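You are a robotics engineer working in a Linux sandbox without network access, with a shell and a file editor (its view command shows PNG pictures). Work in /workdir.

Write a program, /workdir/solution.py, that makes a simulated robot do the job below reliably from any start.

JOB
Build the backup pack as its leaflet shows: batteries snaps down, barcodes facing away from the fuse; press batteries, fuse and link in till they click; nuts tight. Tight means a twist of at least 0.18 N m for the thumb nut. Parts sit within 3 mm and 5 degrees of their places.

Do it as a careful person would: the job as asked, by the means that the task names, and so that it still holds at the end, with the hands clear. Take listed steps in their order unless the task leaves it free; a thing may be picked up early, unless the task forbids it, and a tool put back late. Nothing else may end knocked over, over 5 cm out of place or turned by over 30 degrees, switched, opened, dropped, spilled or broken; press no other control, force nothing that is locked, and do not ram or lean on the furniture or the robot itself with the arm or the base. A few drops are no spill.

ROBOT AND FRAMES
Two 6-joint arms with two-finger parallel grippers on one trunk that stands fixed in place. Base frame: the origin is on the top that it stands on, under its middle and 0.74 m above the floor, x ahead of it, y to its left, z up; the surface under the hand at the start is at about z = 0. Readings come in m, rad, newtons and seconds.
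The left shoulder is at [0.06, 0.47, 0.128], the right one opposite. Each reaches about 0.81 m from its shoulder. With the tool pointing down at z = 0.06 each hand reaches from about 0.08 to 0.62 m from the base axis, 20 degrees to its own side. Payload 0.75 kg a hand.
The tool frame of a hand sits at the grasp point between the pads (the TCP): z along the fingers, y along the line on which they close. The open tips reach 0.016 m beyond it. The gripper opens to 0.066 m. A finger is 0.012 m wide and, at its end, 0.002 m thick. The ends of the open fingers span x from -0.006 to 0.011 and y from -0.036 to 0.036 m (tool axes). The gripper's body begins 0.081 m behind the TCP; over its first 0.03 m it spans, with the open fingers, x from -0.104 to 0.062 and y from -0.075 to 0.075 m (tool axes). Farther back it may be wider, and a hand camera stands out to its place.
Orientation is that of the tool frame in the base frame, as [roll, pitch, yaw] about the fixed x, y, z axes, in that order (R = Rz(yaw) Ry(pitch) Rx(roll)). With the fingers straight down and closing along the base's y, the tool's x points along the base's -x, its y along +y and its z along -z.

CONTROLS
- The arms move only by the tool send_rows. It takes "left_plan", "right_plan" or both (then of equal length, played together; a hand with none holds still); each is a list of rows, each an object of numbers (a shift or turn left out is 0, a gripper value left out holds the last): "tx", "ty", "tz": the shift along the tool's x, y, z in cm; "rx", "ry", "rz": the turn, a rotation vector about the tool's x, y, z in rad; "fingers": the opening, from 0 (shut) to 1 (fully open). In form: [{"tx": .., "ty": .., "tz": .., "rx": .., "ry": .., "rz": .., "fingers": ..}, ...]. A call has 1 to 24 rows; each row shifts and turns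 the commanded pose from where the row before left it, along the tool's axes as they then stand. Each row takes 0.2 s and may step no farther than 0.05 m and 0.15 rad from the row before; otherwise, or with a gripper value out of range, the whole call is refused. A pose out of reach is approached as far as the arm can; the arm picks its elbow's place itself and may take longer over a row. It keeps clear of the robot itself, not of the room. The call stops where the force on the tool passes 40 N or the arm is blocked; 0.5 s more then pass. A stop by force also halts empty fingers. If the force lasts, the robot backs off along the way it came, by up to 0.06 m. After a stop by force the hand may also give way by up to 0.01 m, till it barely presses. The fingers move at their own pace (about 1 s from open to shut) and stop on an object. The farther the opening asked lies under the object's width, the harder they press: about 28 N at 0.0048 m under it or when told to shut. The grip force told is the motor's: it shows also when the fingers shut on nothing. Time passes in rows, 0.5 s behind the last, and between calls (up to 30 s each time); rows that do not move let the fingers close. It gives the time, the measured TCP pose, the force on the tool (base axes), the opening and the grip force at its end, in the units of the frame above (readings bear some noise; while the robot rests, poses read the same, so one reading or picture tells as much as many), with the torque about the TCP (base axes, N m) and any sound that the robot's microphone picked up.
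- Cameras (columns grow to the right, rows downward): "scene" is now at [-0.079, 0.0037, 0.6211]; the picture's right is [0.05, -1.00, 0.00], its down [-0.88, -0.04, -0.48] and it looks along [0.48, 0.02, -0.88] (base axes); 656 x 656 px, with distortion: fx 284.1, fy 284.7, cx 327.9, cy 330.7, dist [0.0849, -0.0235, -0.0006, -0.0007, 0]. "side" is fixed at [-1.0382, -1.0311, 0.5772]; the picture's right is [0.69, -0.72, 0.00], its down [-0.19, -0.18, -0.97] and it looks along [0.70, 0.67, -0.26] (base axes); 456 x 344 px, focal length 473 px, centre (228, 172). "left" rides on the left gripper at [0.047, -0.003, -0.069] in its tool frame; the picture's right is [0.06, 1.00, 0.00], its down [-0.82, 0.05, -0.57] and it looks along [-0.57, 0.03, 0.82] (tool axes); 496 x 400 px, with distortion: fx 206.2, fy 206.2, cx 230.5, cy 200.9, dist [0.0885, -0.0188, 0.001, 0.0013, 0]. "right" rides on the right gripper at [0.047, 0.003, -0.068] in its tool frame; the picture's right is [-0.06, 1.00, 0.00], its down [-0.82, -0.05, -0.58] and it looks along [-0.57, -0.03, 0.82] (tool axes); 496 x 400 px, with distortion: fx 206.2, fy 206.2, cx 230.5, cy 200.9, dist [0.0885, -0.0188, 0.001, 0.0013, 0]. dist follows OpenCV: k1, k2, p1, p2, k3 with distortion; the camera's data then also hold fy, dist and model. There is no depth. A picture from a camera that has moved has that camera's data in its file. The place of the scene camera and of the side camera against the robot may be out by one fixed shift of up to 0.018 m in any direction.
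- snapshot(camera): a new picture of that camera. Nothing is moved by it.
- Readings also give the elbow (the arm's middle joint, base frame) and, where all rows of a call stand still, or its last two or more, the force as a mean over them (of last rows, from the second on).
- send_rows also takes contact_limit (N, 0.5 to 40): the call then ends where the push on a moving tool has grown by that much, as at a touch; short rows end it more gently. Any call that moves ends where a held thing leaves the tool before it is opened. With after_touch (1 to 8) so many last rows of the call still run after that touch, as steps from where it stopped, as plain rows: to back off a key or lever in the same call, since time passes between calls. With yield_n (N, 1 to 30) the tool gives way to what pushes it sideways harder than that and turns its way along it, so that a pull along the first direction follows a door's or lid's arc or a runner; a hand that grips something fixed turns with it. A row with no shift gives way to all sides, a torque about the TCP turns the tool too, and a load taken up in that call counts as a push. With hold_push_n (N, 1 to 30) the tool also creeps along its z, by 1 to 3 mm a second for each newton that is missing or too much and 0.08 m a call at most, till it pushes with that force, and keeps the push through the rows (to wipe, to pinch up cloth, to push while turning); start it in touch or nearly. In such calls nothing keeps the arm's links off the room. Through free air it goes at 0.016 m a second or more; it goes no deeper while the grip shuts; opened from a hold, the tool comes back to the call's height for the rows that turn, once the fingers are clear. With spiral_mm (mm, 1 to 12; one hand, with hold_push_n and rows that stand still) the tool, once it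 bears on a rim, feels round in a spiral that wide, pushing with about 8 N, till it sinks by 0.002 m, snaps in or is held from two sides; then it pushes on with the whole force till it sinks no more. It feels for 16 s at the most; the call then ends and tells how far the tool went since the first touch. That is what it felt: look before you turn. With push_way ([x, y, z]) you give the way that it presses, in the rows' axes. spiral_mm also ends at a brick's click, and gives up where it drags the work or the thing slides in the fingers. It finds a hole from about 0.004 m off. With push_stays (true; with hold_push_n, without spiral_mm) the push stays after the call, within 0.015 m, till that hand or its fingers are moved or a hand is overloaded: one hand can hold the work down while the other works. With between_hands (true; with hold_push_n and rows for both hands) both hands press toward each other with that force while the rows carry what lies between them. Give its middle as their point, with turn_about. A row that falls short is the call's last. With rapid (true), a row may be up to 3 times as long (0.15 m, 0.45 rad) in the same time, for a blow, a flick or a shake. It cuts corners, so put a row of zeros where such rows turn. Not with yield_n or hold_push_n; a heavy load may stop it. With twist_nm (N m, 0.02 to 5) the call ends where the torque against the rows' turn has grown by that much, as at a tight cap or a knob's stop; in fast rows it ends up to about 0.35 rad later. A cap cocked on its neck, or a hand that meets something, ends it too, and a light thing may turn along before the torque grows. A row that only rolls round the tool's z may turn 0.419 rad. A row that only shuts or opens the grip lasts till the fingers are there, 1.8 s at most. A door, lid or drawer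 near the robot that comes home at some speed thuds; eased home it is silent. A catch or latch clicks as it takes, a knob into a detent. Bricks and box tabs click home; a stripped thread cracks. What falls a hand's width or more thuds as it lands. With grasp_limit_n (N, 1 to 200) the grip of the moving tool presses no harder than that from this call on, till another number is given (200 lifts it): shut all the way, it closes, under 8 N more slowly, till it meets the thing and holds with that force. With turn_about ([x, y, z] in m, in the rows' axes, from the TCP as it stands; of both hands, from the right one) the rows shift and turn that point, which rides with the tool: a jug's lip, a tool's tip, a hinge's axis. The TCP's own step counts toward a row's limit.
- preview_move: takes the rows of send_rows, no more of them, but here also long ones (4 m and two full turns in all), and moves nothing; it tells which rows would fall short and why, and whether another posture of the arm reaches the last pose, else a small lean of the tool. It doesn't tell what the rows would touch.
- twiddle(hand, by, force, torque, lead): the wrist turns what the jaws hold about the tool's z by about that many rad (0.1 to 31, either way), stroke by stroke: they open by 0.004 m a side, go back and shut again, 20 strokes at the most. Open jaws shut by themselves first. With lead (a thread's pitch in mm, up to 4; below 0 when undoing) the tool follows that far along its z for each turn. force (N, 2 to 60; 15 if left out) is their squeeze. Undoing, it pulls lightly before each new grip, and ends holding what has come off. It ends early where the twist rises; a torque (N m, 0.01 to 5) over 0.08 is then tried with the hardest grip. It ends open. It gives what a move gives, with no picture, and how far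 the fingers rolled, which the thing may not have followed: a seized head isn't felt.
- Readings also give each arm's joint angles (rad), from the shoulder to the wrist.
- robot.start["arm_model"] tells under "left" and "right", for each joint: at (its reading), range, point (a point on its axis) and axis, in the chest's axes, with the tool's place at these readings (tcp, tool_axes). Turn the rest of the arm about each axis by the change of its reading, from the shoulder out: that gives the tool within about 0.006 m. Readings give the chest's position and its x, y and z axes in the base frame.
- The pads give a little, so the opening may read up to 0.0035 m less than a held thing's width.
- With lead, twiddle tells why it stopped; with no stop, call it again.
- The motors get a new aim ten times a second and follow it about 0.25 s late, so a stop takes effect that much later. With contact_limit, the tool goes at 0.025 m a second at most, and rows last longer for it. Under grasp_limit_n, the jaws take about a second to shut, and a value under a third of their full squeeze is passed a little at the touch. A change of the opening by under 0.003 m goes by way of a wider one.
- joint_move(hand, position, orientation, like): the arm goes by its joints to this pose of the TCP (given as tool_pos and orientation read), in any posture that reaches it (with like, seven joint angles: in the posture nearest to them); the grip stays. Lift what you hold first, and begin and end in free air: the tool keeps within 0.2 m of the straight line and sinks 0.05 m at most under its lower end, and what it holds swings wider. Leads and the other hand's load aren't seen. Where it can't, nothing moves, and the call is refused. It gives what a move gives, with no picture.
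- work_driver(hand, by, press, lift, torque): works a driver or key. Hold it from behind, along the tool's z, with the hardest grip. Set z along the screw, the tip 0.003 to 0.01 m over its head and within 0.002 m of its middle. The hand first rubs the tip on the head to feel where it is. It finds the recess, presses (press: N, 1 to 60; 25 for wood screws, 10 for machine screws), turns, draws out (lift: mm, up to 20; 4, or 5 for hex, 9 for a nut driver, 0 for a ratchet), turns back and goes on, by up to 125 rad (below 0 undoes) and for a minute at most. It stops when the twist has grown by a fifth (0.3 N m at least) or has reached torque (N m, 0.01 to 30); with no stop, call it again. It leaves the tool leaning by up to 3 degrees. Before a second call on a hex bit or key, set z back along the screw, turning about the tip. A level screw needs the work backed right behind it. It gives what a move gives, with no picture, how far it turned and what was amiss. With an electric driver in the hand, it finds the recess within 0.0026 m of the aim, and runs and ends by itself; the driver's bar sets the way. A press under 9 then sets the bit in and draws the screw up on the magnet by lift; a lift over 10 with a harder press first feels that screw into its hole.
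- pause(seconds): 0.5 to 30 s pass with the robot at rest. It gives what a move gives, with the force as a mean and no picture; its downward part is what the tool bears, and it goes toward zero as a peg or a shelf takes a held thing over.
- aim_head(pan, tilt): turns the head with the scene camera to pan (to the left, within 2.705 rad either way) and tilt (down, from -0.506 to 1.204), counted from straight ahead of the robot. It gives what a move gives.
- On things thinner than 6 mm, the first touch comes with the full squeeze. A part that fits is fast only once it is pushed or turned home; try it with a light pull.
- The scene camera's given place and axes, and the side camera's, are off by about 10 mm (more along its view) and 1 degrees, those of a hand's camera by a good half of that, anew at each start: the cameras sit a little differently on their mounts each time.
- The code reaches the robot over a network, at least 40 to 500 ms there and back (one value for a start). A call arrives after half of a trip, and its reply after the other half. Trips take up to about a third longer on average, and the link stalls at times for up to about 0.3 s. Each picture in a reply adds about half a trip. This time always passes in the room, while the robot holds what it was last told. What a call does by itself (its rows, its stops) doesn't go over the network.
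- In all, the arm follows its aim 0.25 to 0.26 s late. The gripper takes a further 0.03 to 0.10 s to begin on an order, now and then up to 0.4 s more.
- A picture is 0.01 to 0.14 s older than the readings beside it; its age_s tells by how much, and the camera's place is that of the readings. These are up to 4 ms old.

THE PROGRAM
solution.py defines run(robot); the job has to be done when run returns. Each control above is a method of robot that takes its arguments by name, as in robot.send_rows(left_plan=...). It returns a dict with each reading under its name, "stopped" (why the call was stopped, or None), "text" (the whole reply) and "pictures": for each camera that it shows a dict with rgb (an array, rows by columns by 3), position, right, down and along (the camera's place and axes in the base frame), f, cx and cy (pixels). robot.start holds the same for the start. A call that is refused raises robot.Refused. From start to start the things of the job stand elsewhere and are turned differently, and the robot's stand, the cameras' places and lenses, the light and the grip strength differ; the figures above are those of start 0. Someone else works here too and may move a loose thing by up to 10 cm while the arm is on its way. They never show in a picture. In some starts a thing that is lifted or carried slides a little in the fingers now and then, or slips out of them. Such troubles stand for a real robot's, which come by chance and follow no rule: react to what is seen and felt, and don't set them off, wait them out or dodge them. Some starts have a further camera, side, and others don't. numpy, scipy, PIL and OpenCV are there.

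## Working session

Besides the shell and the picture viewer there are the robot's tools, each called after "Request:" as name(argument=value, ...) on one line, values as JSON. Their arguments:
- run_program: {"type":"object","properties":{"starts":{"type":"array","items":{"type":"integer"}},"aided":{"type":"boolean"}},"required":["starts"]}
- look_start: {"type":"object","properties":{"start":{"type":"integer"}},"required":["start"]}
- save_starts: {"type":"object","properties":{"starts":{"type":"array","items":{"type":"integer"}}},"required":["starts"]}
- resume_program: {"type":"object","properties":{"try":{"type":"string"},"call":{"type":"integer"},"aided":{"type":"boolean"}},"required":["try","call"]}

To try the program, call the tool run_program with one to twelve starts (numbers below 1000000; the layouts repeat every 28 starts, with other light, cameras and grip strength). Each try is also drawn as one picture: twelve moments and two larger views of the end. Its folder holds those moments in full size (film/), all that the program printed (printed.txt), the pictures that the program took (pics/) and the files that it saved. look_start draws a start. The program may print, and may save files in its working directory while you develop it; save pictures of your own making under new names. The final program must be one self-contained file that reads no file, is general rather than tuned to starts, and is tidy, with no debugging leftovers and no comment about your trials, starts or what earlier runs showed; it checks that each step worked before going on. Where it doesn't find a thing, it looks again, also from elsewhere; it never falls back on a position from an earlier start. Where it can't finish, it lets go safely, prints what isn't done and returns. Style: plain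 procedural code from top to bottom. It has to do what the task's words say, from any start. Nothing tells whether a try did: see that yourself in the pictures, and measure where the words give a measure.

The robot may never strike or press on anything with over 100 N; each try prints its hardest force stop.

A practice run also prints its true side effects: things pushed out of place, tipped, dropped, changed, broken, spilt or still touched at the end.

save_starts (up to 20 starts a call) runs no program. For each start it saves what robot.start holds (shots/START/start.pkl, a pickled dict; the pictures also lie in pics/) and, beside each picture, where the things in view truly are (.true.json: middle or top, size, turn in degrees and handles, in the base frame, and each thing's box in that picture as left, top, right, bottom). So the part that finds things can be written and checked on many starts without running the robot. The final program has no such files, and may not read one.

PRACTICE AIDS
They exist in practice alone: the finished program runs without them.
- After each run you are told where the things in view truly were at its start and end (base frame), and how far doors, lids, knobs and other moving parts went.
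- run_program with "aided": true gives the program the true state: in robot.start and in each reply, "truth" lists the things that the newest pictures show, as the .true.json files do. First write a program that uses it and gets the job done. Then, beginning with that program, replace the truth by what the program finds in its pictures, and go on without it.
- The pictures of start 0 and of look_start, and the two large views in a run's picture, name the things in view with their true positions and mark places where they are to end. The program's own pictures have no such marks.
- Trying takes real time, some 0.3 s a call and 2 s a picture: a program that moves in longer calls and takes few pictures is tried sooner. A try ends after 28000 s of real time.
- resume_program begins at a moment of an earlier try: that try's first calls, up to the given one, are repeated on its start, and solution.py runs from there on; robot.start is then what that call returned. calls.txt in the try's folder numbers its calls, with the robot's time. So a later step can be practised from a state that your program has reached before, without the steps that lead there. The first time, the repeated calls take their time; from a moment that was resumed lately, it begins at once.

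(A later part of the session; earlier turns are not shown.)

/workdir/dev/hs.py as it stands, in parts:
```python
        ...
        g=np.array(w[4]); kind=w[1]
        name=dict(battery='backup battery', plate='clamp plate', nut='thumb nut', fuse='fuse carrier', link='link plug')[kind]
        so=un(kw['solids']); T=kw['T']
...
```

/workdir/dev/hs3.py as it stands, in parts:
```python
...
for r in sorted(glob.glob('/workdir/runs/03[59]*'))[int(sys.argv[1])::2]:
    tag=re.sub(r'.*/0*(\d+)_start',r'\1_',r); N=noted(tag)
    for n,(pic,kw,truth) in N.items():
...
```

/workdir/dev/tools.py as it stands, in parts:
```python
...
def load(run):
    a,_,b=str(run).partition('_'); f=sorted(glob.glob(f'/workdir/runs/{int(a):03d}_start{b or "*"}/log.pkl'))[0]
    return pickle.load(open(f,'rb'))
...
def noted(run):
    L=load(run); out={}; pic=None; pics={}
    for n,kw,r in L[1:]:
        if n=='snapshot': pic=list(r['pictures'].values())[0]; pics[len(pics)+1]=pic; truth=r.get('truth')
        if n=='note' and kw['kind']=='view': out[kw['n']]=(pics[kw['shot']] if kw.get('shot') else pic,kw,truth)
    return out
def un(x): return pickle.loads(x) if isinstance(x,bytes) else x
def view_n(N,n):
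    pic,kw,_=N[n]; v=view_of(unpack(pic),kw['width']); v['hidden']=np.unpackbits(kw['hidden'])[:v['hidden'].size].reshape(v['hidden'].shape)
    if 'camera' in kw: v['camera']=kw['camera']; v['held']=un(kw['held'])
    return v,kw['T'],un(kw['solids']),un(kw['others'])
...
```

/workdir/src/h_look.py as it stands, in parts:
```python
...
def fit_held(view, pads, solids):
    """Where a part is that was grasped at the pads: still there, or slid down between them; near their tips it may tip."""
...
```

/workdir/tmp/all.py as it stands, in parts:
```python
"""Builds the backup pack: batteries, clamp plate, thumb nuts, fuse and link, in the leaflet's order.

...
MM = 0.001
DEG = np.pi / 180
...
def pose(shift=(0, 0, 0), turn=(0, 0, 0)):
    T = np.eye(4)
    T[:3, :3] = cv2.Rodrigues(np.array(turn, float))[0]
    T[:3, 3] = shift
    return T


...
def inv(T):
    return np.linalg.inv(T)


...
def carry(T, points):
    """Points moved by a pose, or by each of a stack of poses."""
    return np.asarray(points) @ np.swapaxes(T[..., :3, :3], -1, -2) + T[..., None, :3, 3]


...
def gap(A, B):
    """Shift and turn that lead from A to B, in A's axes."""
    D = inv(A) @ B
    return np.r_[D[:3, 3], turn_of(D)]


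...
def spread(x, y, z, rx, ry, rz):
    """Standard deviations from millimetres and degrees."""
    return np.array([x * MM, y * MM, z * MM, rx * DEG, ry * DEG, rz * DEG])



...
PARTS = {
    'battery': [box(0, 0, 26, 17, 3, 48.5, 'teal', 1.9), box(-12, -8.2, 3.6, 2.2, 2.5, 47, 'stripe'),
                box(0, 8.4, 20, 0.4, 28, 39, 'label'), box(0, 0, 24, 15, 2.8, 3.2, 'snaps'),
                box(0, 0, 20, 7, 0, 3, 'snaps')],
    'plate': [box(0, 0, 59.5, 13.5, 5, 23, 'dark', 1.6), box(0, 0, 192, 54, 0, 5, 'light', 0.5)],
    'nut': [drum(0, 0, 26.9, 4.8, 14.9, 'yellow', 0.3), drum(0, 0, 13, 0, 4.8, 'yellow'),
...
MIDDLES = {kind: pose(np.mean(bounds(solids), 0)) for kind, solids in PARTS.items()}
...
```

```bash
cd /workdir/dev; sed -n 175,200p ../src/d_vision.py; cat > hs4.py <<'EOF'
from tools import *
import glob,re
D=[]
for r in sorted(glob.glob('/workdir/runs/03[3459]*')):
    tag=re.sub(r'.*/0*(\d+)_start',r'\1_',r)
    try: N=noted(tag)
    except Exception: continue
    for n,(pic,kw,truth) in N.items():
        w=kw['what']
        if w[0]!='held' or w[1]=='plate' or n+1 not in N or N[n+1][1]['what'][0]!='sight' or N[n+1][1]['what'][2]<0.6: continue
        g=np.array(w[4]); kind=w[1]; T=kw['T']; pads=T@inv(pose(g[:3]*MM,g[3:]*DEG)); so=un(kw['solids'])
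        k2=N[n+1][1]; g2=np.array(k2['what'][4]); pivot=k2['T']@inv(pose(g2[:3]*MM,g2[3:]*DEG)); C=pivot@inv(k2['T'])
        name=dict(battery='backup battery', nut='thumb nut', fuse='fuse carrier', link='link plug')[kind]
        cand=[t for t in truth if t['name']==name]
        if not cand: continue
        c=carry(C@T,[so[0]['middle']])[0]
        t=min(cand,key=lambda t:np.linalg.norm((np.array(t['centre'])-c)*[1,1,3]))
        if np.linalg.norm(np.array(t['centre'])-c)>0.03: continue
        D.append(dict(tag=tag,n=n,kind=kind,N={n:N[n]},pads=pads,C=C,t=t,T=T,share=w[2]))
pickle.dump(D,open('/workdir/tmp/heldset.pkl','wb')); print(len(D))
EOF
python3 hs4.py
cat > hs5.py <<'EOF'
from tools import *
import tools
D=pickle.load(open('/workdir/tmp/heldset.pkl','rb'))
def err(d,T,so):
    W=d['C']@T; ax=W[:3,:3]@so[0]['normals'][-1]
    c=carry(W,[so[0]['middle']])[0]+ax*(MIDDLES[d['kind']][2,3]-PARTS[d['kind']][0]['middle'][2])
    return (c[2]-d['t']['centre'][2])/MM, np.arccos(ax[2])/DEG-d['t']['tilt']
if __name__=='__main__':
    part,of=int(sys.argv[1]),int(sys.argv[2]); out=[]
    for d in D[part::of]:
        v,T,so,ot=view_n(d['N'],d['n']); s=d['share']
        if sys.argv[3]!='old': T,s,c=fit_held(v,d['pads'],so)
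        out.append((d['tag'],d['n'],d['kind'],s,*err(d,T,so),gap(d['pads'],T)/spread(1,1,1,1,1,1)))
    pickle.dump(out,open('/workdir/tmp/held_%s_%d.pkl'%(sys.argv[3],part),'wb'))
EOF
cat > hs6.py <<'EOF'
import pickle,sys,glob,numpy as np
np.set_printoptions(precision=1,suppress=True)
o=sorted(x for f in glob.glob('/workdir/tmp/held_%s_*.pkl'%sys.argv[1]) for x in pickle.load(open(f,'rb')))
dz=np.array([x[4] for x in o]); dt=np.array([x[5] for x in o]); m=np.median(dz)
print(len(o),'dz median %.1f sd %.2f; tilt sd %.2f; bad'%(m,dz.std(),dt.std()),(abs(dz-m)>3).sum(),(abs(dt)>2.5).sum(),'low',sum(x[3]<0.4 for x in o))
for x in o:
    if (abs(x[4]-m)>3 or abs(x[5])>2.5 or x[3]<0.4) and len(sys.argv)>2: print(x[0],x[1],x[2],'%.2f dz %.1f dt %.1f'%x[3:6],x[6][[0,2,4]])
EOF
python3 hs5.py 0 1 old; python3 hs6.py old v
```

```text
        J, miss, trust = (np.concatenate(e) for e in zip(*equations))
        J = np.c_[J, np.ones(len(J))]
        step = solve_step(J, miss, trust, reach, np.r_[gap(T, expected), 0], np.r_[sigma, 0.3])
        T = T @ pose(step[:3], step[3:6])
    good = trust / (1 + ((miss - J @ step) / 1.1) ** 4)
    return T, good.mean(), int(good.sum())


def fit_near(view, T, solids, sigma, others=()):
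    """Like fit, but from several starts round T, so that it does not settle on the wrong edges."""
    starts = [np.zeros(3)] + [side * axis * 2 * sigma[:3] for axis in np.eye(3) for side in (1, -1)]
    fits = [fit([view], T @ pose(start), solids, sigma, others, expected=T) for start in starts]
    return max(fits, key=lambda f: f[1] - 0.002 * np.sum((gap(T, f[0]) / sigma) ** 2))


def search(view, T, solids, sigma, others=(), radius=0.025, yaws=(-6, 0, 6), tries=4):
    """Like fit, from a rough guess: the outline is first slid and turned in its own plane."""
    stride = 2.5 * np.linalg.norm((T - view['camera'])[:3, 3]) / view['focal'][0]
    steps = np.arange(-radius, radius + stride / 2, stride)
    shifts = np.stack(np.meshgrid(steps, steps, [0.0]), -1)[:, :, 0] @ T[:3, :3].T
    seen_shifts = (shifts @ view['camera'][:3, :3]).astype(np.float32)
    slopes = {}
    candidates = []
    for yaw in yaws:
        turned = T @ at(yaw=yaw)
        marks = outline(view, turned, solids, others, spacing=5)
509
509 dz median 0.8 sd 1.29; tilt sd 26.80; bad 15 88 low 6
34_10 34 battery 0.73 dz -1.6 dt 4.3 [ 0.3  2.9 -4.2]
34_10 38 battery 0.79 dz -3.5 dt 1.8 [-0.3  4.6  4.1]
34_10 40 battery 0.75 dz -2.2 dt -3.0 [0.1 4.  4.1]
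34_10 284 battery 0.51 dz -4.9 dt -1.5 [-6.9  5.8 -0.6]
34_10 286 battery 0.55 dz -3.6 dt -3.2 [-5.9  3.9 -1.2]
34_10 868 fuse 0.84 dz 0.6 dt -4.8 [ 0.1  1.9 -4.3]
34_10 906 link 0.91 dz -0.2 dt -3.4 [ 0.1 -0.  -0. ]
34_10 916 link 0.70 dz 0.4 dt -3.4 [ 0.1 -0.  -0. ]
34_10 918 link 0.67 dz -0.1 dt -3.9 [ 0.1 -0.  -0. ]
34_10 920 link 0.69 dz 0.6 dt -4.0 [ 0.1 -0.  -0. ]
34_10 922 link 0.68 dz 0.4 dt -4.0 [ 0.1 -0.  -0. ]
34_10 943 link 0.91 dz -0.4 dt -4.4 [-0.   2.3  0.1]
34_14 259 nut 0.65 dz -0.5 dt 4.9 [-0.   2.5 -4.8]
34_17 352 nut 0.51 dz 0.9 dt 4.7 [-1.8  3.3  5.3]
34_17 354 nut 0.67 dz -0.1 dt -3.8 [-1.8  2.7  5. ]
34_17 356 nut 0.67 dz 0.0 dt -3.3 [-1.8  2.7  5. ]
34_22 182 battery 0.79 dz -1.6 dt 7.8 [-1.6  3.5  7.9]
34_22 184 battery 0.81 dz -2.2 dt -7.7 [-1.5  3.2  7.7]
34_3 51 battery 0.84 dz 3.9 dt 5.5 [-0.1  0.6  4.6]
34_3 53 battery 0.85 dz 3.5 dt 5.4 [-0.1  0.5  4.6]
34_3 61 battery 0.62 dz 0.0 dt -6.4 [-1.4  4.5  5.9]
34_3 241 battery 0.70 dz -2.9 dt 0.6 [0.7 0.  0. ]
34_3 257 battery 0.65 dz 4.7 dt -0.5 [0.3 0.  0. ]
34_9 101 battery 0.67 dz 1.6 dt 2.9 [-0.5  2.2 -0.1]
34_9 109 battery 0.53 dz 5.0 dt -0.4 [2.7 0.  0.6]
34_9 113 battery 0.57 dz -2.4 dt -0.2 [2.3 1.1 0.3]
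34_9 140 battery 0.71 dz -1.2 dt 6.0 [0.5 1.8 6.9]
34_9 199 nut 0.37 dz 0.2 dt -2.7 [-0.2 -0.   0. ]
34_9 201 nut 0.62 dz -0.3 dt -2.7 [-0.1 -0.  -0. ]
34_9 247 fuse 0.50 dz -1.0 dt -87.4 [0. 0. 0.]
34_9 249 fuse 0.48 dz -0.1 dt -88.6 [0. 0. 0.]
34_9 251 fuse 0.48 dz -0.0 dt -88.8 [ 0.  0. -0.]
34_9 253 fuse 0.48 dz 0.4 dt -88.3 [ 0.  0. -0.]
34_9 255 fuse 0.49 dz -0.5 dt -88.7 [0. 0. 0.]
34_9 257 fuse 0.50 dz 0.5 dt -89.0 [0.1 0.  0. ]
34_9 259 fuse 0.49 dz -0.5 dt -88.5 [0.1 0.  0. ]
34_9 266 fuse 0.46 dz -0.8 dt -88.6 [ 0.  0. -0.]
34_9 274 fuse 0.35 dz -4.2 dt -88.7 [-3.   4.7 -0. ]
34_9 278 fuse 0.39 dz -7.0 dt -89.3 [-5.7  8.5  0. ]
34_9 285 fuse 0.33 dz -9.8 dt -90.2 [-5.6  8.4  0.1]
34_9 287 fuse 0.31 dz -5.7 dt -90.1 [-5.6  8.4  0.1]
34_9 293 fuse 0.60 dz 0.8 dt -89.5 [ 0.2 -0.   0. ]
34_9 295 fuse 0.58 dz 0.9 dt -89.6 [ 0.2 -0.   0. ]
34_9 297 fuse 0.58 dz 1.5 dt -89.8 [ 0.2 -0.   0. ]
34_9 299 fuse 0.58 dz 1.4 dt -89.8 [ 0.2 -0.   0. ]
34_9 301 fuse 0.57 dz 0.8 dt -89.8 [ 0.2 -0.   0.1]
34_9 303 fuse 0.58 dz 1.1 dt -89.8 [ 0.2 -0.   0.1]
34_9 305 fuse 0.59 dz 1.4 dt -90.0 [ 0.2 -0.   0.1]
34_9 312 fuse 0.61 dz 0.5 dt -89.8 [ 0.1 -0.   0.1]
34_9 318 fuse 0.76 dz 1.4 dt -90.9 [ 0.3 -0.  -0. ]
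34_9 320 fuse 0.71 dz 2.2 dt -90.7 [ 0.4 -0.  -0. ]
34_9 322 fuse 0.73 dz 1.6 dt -90.7 [ 0.3 -0.  -0. ]
34_9 324 fuse 0.73 dz 1.9 dt -89.7 [ 0.3 -0.  -0. ]
34_9 326 fuse 0.77 dz 2.4 dt -89.9 [ 0.3 -0.  -0. ]
34_9 328 fuse 0.75 dz 2.3 dt -89.9 [ 0.3 -0.  -0. ]
34_9 330 fuse 0.73 dz 2.2 dt -89.6 [ 0.3 -0.  -0. ]
34_9 337 fuse 0.77 dz 2.9 dt -89.0 [ 0.2 -0.  -0. ]
34_9 339 fuse 0.76 dz 1.5 dt -88.7 [ 0.2 -0.  -0. ]
34_9 343 fuse 0.47 dz 1.2 dt -89.7 [ 0.4  0.7 -1.2]
34_9 345 fuse 0.47 dz 0.9 dt -89.7 [ 0.4  0.8 -1.2]
34_9 347 fuse 0.48 dz 1.2 dt -89.6 [ 0.4  0.8 -1.2]
34_9 349 fuse 0.47 dz 0.9 dt -89.8 [ 0.4  0.7 -1.2]
34_9 351 fuse 0.48 dz 1.4 dt -89.7 [ 0.4  0.7 -1.2]
34_9 353 fuse 0.47 dz 0.7 dt -89.7 [ 0.4  0.7 -1.2]
34_9 355 fuse 0.47 dz 1.4 dt -90.2 [ 0.4  0.7 -1.2]
34_9 357 fuse 0.47 dz 0.8 dt -88.5 [ 0.4  0.7 -1.2]
34_9 370 fuse 0.47 dz 2.1 dt -89.0 [ 0.2  0.9 -1.4]
34_9 378 fuse 0.54 dz 1.2 dt -88.2 [ 0.1  0.8 -0.9]
34_9 380 fuse 0.54 dz 1.3 dt -89.9 [ 0.1  0.9 -1. ]
34_9 382 fuse 0.54 dz 1.8 dt -89.8 [ 0.1  0.9 -1. ]
34_9 384 fuse 0.54 dz 1.4 dt -89.9 [ 0.1  0.9 -1. ]
34_9 386 fuse 0.54 dz 1.4 dt -90.0 [ 0.1  0.9 -1. ]
34_9 388 fuse 0.53 dz 2.0 dt -88.2 [ 0.6  0.6 -3.1]
34_9 401 fuse 0.58 dz 1.0 dt -90.0 [-0.1  0.   0. ]
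34_9 403 fuse 0.58 dz 0.2 dt -89.5 [-0.1  0.   0. ]
34_9 405 fuse 0.57 dz -2.0 dt -90.4 [-1.1  2.4 -0. ]
34_9 407 fuse 0.58 dz 1.2 dt -89.7 [-0.1  0.   0. ]
34_9 409 fuse 0.57 dz 0.9 dt -89.8 [-0.1  0.   0. ]
34_9 411 fuse 0.57 dz 0.8 dt -89.8 [-0.1  0.   0. ]
34_9 430 fuse 0.50 dz -8.9 dt -89.3 [3.6 8.9 0.2]
34_9 495 link 0.92 dz -0.6 dt 3.8 [0.1 1.9 0.6]
35_101 71 battery 0.59 dz -2.1 dt 5.1 [-1.1  2.4 -7.2]
35_101 73 battery 0.65 dz -1.4 dt -7.3 [-0.4  1.6 -6.1]
35_101 75 battery 0.63 dz -4.4 dt -6.7 [-2.   4.2 -6.2]
35_101 111 battery 0.82 dz -2.1 dt 5.7 [0.1 1.9 7.1]
35_101 113 battery 0.80 dz -1.0 dt -5.4 [0.4 1.3 7.1]
35_103 59 battery 0.39 dz 1.2 dt -1.4 [-0.  0.  0.]
39_131 74 battery 0.80 dz 0.7 dt -2.7 [ 0.3 -0.  -3.3]
39_131 106 battery 0.88 dz -0.2 dt -2.8 [-0.3  1.7  1.4]
39_132 71 battery 0.91 dz 0.4 dt 2.8 [-0.7  3.   3.5]
39_132 73 battery 0.88 dz -0.7 dt -4.1 [-1.1  3.6  5. ]
39_137 71 battery 0.84 dz -2.1 dt 3.2 [-0.8  2.4 -3.7]
39_137 73 battery 0.83 dz -3.1 dt -3.8 [-0.8  2.7 -3.8]
39_138 114 nut 0.85 dz -0.7 dt -2.9 [-0.2 -0.1 -0. ]
39_138 116 nut 0.86 dz -0.8 dt -2.9 [-0.3 -0.1 -0. ]
```

```bash
cd /workdir; ls; wc -l src/*; diff src/h_look.py src_v4/h_look.py; cat dev/mk.sh
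```

```text
__pycache__
dev
dev_v1
pics
runs
shots
solution.py
src
src_v1
src_v2
src_v3
src_v4
start0
tmp
   72 src/a_head.py
   93 src/b_solid.py
   53 src/c_models.py
  220 src/d_vision.py
   58 src/e_fingers.py
  207 src/f_loose.py
  301 src/g_arm.py
  173 src/h_look.py
  219 src/i_plan.py
  327 src/j_handle.py
  281 src/k_job.py
 2004 total
115c115
<     """Where a part is that was grasped at the pads: still there, or slid down between them; near their tips it may tip."""
---
>     """Where a part is that was grasped at the pads: still there, or slid down between them and perhaps tipped."""
119c119
<         for slide, tip in [*product((0, 2, 4, 6), (0,)), *product((9, 12, 15, 18), (0, 5, -5))]:
---
>         for slide, tip in product(range(0, 19, 3), (0, 5, -5)):
121c121
<             found = fit([view], start, solids, spread(0.5, 0.4, 2, 0.5, 0.3 if slide < 7 else 1.5, 0.7), reaches=(5, 3, 2, 2))
---
>             found = fit([view], start, solids, spread(0.5, 0.4, 2, 0.5, 1.5, 0.7), reaches=(5, 3, 2, 2))
123,124c123
<             rating = (found[1] - 0.05 - 0.015 * np.sum(np.cross(moved[:3], way) ** 2)
<                       - (0.002 if moved[:3] @ way > 6 else 0.03) * moved[4] ** 2)
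---
>             rating = found[1] - 0.05 - 0.015 * np.sum(np.cross(moved[:3], way) ** 2) - 0.002 * moved[4] ** 2
129c128
<         rating = found[1] - 0.1 - np.sum((gap(pads, found[0]) / spread(30, 30, 30, 25, 12, 25)) ** 2)
---
>         rating = found[1] - 0.1 - np.sum((gap(pads, found[0]) / spread(30, 30, 30, 25, 25, 25)) ** 2)
#!/bin/bash
# mk.sh X.py [state.pkl]
cd /workdir; cat src/[a-z]_*.py dev/$1 dev/rec.py > solution.py
if [ -n "$2" ]; then echo "BLOB='$(base64 -w0 $2)'" >> solution.py; fi
python3 -m py_compile solution.py
```

```bash
cd /workdir; cat src/h_look.py; cat dev/hs5.py dev/hs6.py
```

```text
# ---------------------------------------------------------------- what the cameras tell

def place_of(world, part):
    return world[part['on']] @ part['at']


def solids_of(world, stand, but=None):
    """A stand with the parts that are on it, in its own frame."""
    return STANDS[stand] + [solid for part in world['parts'] if part['on'] == stand and part is not but
                            for solid in placed(part['at'], PARTS[part['kind']])]


def surroundings(world, but=None, stands=STANDS):
    return [solid for stand in stands for solid in placed(world[stand], solids_of(world, stand, but))]


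def scene_view(robot):
    return view_of(robot.snapshot(camera='scene')['pictures']['scene'])


def find_stand(view, world, stand, around, radius):
    """A stand's pose from the scene camera, or None."""
    T, share, _ = search(view, around, solids_of(world, stand), spread(30, 30, 15, 0.7, 0.7, 10),
                         radius=radius, yaws=range(-42, 43, 7), tries=6)
    log('stand', stand, share, T[:3, 3] / MM, yaw_of(T) / DEG, view=view, T=T, solids=solids_of(world, stand))
    if share < 0.35:
        return None
    eye = view['camera'][:3, 3]
    return pose((eye + (T[:3, 3] - eye) * eye[2] / (eye[2] - T[2, 3])) * [1, 1, 0], (0, 0, yaw_of(T)))


def calibrate(arm):
    """Finds how the hand's camera sits on its mount."""
    views = []
    for opening in (0.025, FULL_OPENING, 0.035, 0.055, 0.015, 0.045):
        grip(arm, opening)
        views.append(view_of(arm['robot'].snapshot(camera=arm['hand'])['pictures'][arm['hand']], arm['width']))
        if len(views) % 2 == 0:
            arm['mount'], share = fit_mount(views[-2:], inv(arm['read']) @ views[-1]['camera'])
            log('calibrate', share)
            if share > 0.7:
                return
    raise Trouble(f"the {arm['hand']} camera does not show its fingers")


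def align(arm, view):
    """Sets a hand's picture where the hand is now known to be."""
    view['camera'] = tool(arm) @ arm['mount']
    part = arm['held']
    if part:
        view['held'] = [dict(solid, colour='held') for solid in placed(tool(arm) @ part['at'], PARTS[part['kind']])]


def hand_view(arm):
    view = view_of(arm['robot'].snapshot(camera=arm['hand'])['pictures'][arm['hand']], arm['width'])
    hide_fingers(view, arm['mount'])
    align(arm, view)
    return view


def nearest_fix(arm, T):
    """The fix that was taken in the pose most like T, and how unlike that was (m)."""
    ranked = [(np.linalg.norm((fix['tool'] - T)[:3, 3]) + np.linalg.norm(gap(fix['tool'], T)[3:] * [0.2, 0.2, 0.1])
               + 0.0005 * age, fix) for age, fix in enumerate(arm['fixes'][::-1])]
    return min(ranked, key=lambda r: r[0], default=(1.0, arm['fix']))[::-1]


def sight_stand(arm, view, world, stand):
    """Puts the arm's reading right from its picture of a stand, or of all where that one hardly shows.

    Returns whether they were seen.
    """
    pivot = world[stand].copy()
    pivot[:3, 3] = tool(arm)[:3, 3]
    solids = placed(inv(pivot), surroundings(world, stands=[stand]))
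    if len(outline(view, pivot, solids)['points']) < 130:
        solids = placed(inv(pivot), surroundings(world, stands=WORK_STANDS))
    unlike = nearest_fix(arm, tool(arm))[1]
    T, share, count = pivot, 0.0, 0
    if unlike < 0.4:
        T, share, count = fit_near(view, pivot, solids, spread(2, 2, 1.2, 0.7, 0.7, 0.7) * max(1, unlike / 0.12))
    if share < 0.68:
        found = search(view, pivot, solids, spread(15, 15, 8, 3, 3, 4), radius=0.04)
        if found[1] > share + 0.05 and found[2] > count:
            T, share, count = found
    log('sight', stand, share, count, gap(pivot, T) / spread(1, 1, 1, 1, 1, 1), 'unlike', unlike, view=view, T=T, solids=solids)
    if share < 0.45 or count < 45 or np.linalg.norm(gap(pivot, T)[3:5]) > 10 * DEG:
        return False
    true = pivot @ inv(T) @ tool(arm)
    arm['fix'] = dict(stand=stand, tool=true, shift=(true - arm['read'])[:3, 3],
                      skew=true[:3, :3] @ arm['read'][:3, :3].T)
    arm['fixes'].append(arm['fix'])
    align(arm, view)
    return True


def sight_part(view, world, part, sigma):
    """Refines the pose of a part that is not held from a hand's picture. Returns whether it was seen."""
    kind, others = part['kind'], surroundings(world, part)
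    middle = pose(carry(place_of(world, part), [PARTS[kind][0]['middle']])[0])
    solids = placed(inv(middle) @ place_of(world, part), PARTS[kind])
    T, share, count = fit_near(view, middle, solids, sigma, others)
    seen = T @ inv(middle) @ place_of(world, part)
    match = colour_match([view], seen, kind, others)
    log('part', kind, share, count, match, gap(middle, T) / spread(1, 1, 1, 1, 1, 1), view=view, T=T, solids=solids, others=others)
    if share < 0.35 or count < 10 or match < 0.45:
        return False
    part['at'] = inv(world[part['on']]) @ seen
    return True


def fit_held(view, pads, solids):
    """Where a part is that was grasped at the pads: still there, or slid down between them; near their tips it may tip."""
    T, share, count = fit([view], pads, solids, spread(0.8, 0.4, 0.3, 0.5, 0.3, 0.7), reaches=(5, 3, 2, 2))
    down = unit(-pads[2, :3] * [1, 0, 1])
    for way in (np.array([0, 0, 1]), down)[:2 if abs(down[0]) > 0.1 else 1]:
        for slide, tip in [*product((0, 2, 4, 6), (0,)), *product((9, 12, 15, 18), (0, 5, -5))]:
            start = pads @ pose(way * slide * MM, (0, tip * DEG, 0))
            found = fit([view], start, solids, spread(0.5, 0.4, 2, 0.5, 0.3 if slide < 7 else 1.5, 0.7), reaches=(5, 3, 2, 2))
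            moved = gap(pads, found[0]) / spread(1, 1, 1, 1, 1, 1)
            rating = (found[1] - 0.05 - 0.015 * np.sum(np.cross(moved[:3], way) ** 2)
                      - (0.002 if moved[:3] @ way > 6 else 0.03) * moved[4] ** 2)
            if rating > share and found[2] > 0.6 * count and moved[:3] @ way > -1:
                T, share, count = found[0], rating, found[2]
    for x, z in product(range(-9, 10, 3), repeat=2) if share < 0.5 else ():
        found = fit([view], pads @ at(x, 0, z), solids, spread(2, 0.4, 2, 0.5, 2, 0.7), reaches=(5, 3, 2, 2))
        rating = found[1] - 0.1 - np.sum((gap(pads, found[0]) / spread(30, 30, 30, 25, 12, 25)) ** 2)
        if rating > share and found[2] >= count:
            T, share, count = found[0], rating, found[2]
    return T, share, count


def sight_held(arm, view):
    """Finds how the part sits between the pads. Returns whether it was seen."""
    part, pads = arm['held'], tool(arm) @ PADS
    solids = placed(inv(PADS) @ part['grasped at'], PARTS[part['kind']])
    T, share, count = fit_held(dict(view, held=[]), pads, solids)
    log('held', part['kind'], share, count, gap(pads, T) / spread(1, 1, 1, 1, 1, 1), view=dict(view, held=[]), T=T, solids=solids)
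    if share < 0.4:
        return False
    part['at'] = inv(tool(arm)) @ T @ inv(PADS) @ part['grasped at']
    align(arm, view)
    return True


def faces_camera(camera, T):
    """How squarely a battery's side with the barcode faces a camera (below 0: its other side does)."""
    return unit(carry(inv(T @ at(z=30)), [camera[:3, 3]]))[0, 1]


def barcode_vote(view, T, others):
    """1 where a picture shows that a battery at T has its barcode along y, -1 where it has not, else 0.

    The barcode's label is black on white, and so is far less teal than the side below it.
    """
    facing, eye = faces_camera(view['camera'], T), view['camera'][:3, 3]
    tints = []
    for low, high in ((31, 37), (19, 25)):
        x, z = np.meshgrid(np.linspace(-7, 7, 15), np.linspace(low, high, 5))
        points = carry(T, np.c_[x.ravel(), np.full(x.size, np.sign(facing) * 8.5), z.ravel()] * MM)
        pixels = pixels_of(view, np.eye(4), points)
        unhidden = first_hits(view, unit(points - eye), others)[1] > np.linalg.norm(points - eye, axis=1)
        pixels = pixels[in_sight(view, pixels) & unhidden]
        if abs(facing) < 0.25 or len(pixels) < 45:
            return 0
        red, green, blue = sample(view['rgb'], pixels).mean(0)
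        tints.append(1 - 2 * red / (green + blue))
    log('barcode', facing, np.array(tints), tints[0] / tints[1])
    if tints[1] < 0.1 or 0.25 < tints[0] / tints[1] < 0.45:
        return 0
    return int(np.sign(facing) * np.sign(0.35 - tints[0] / tints[1]))
from tools import *
import tools
D=pickle.load(open('/workdir/tmp/heldset.pkl','rb'))
def err(d,T,so):
    W=d['C']@T; ax=W[:3,:3]@so[0]['normals'][-1]
    c=carry(W,[so[0]['middle']])[0]+ax*(MIDDLES[d['kind']][2,3]-PARTS[d['kind']][0]['middle'][2])
    return (c[2]-d['t']['centre'][2])/MM, np.arccos(ax[2])/DEG-d['t']['tilt']
if __name__=='__main__':
    part,of=int(sys.argv[1]),int(sys.argv[2]); out=[]
    for d in D[part::of]:
        v,T,so,ot=view_n(d['N'],d['n']); s=d['share']
        if sys.argv[3]!='old': T,s,c=fit_held(v,d['pads'],so)
        out.append((d['tag'],d['n'],d['kind'],s,*err(d,T,so),gap(d['pads'],T)/spread(1,1,1,1,1,1)))
    pickle.dump(out,open('/workdir/tmp/held_%s_%d.pkl'%(sys.argv[3],part),'wb'))
import pickle,sys,glob,numpy as np
np.set_printoptions(precision=1,suppress=True)
o=sorted(x for f in glob.glob('/workdir/tmp/held_%s_*.pkl'%sys.argv[1]) for x in pickle.load(open(f,'rb')))
dz=np.array([x[4] for x in o]); dt=np.array([x[5] for x in o]); m=np.median(dz)
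print(len(o),'dz median %.1f sd %.2f; tilt sd %.2f; bad'%(m,dz.std(),dt.std()),(abs(dz-m)>3).sum(),(abs(dt)>2.5).sum(),'low',sum(x[3]<0.4 for x in o))
for x in o:
    if (abs(x[4]-m)>3 or abs(x[5])>2.5 or x[3]<0.4) and len(sys.argv)>2: print(x[0],x[1],x[2],'%.2f dz %.1f dt %.1f'%x[3:6],x[6][[0,2,4]])
```

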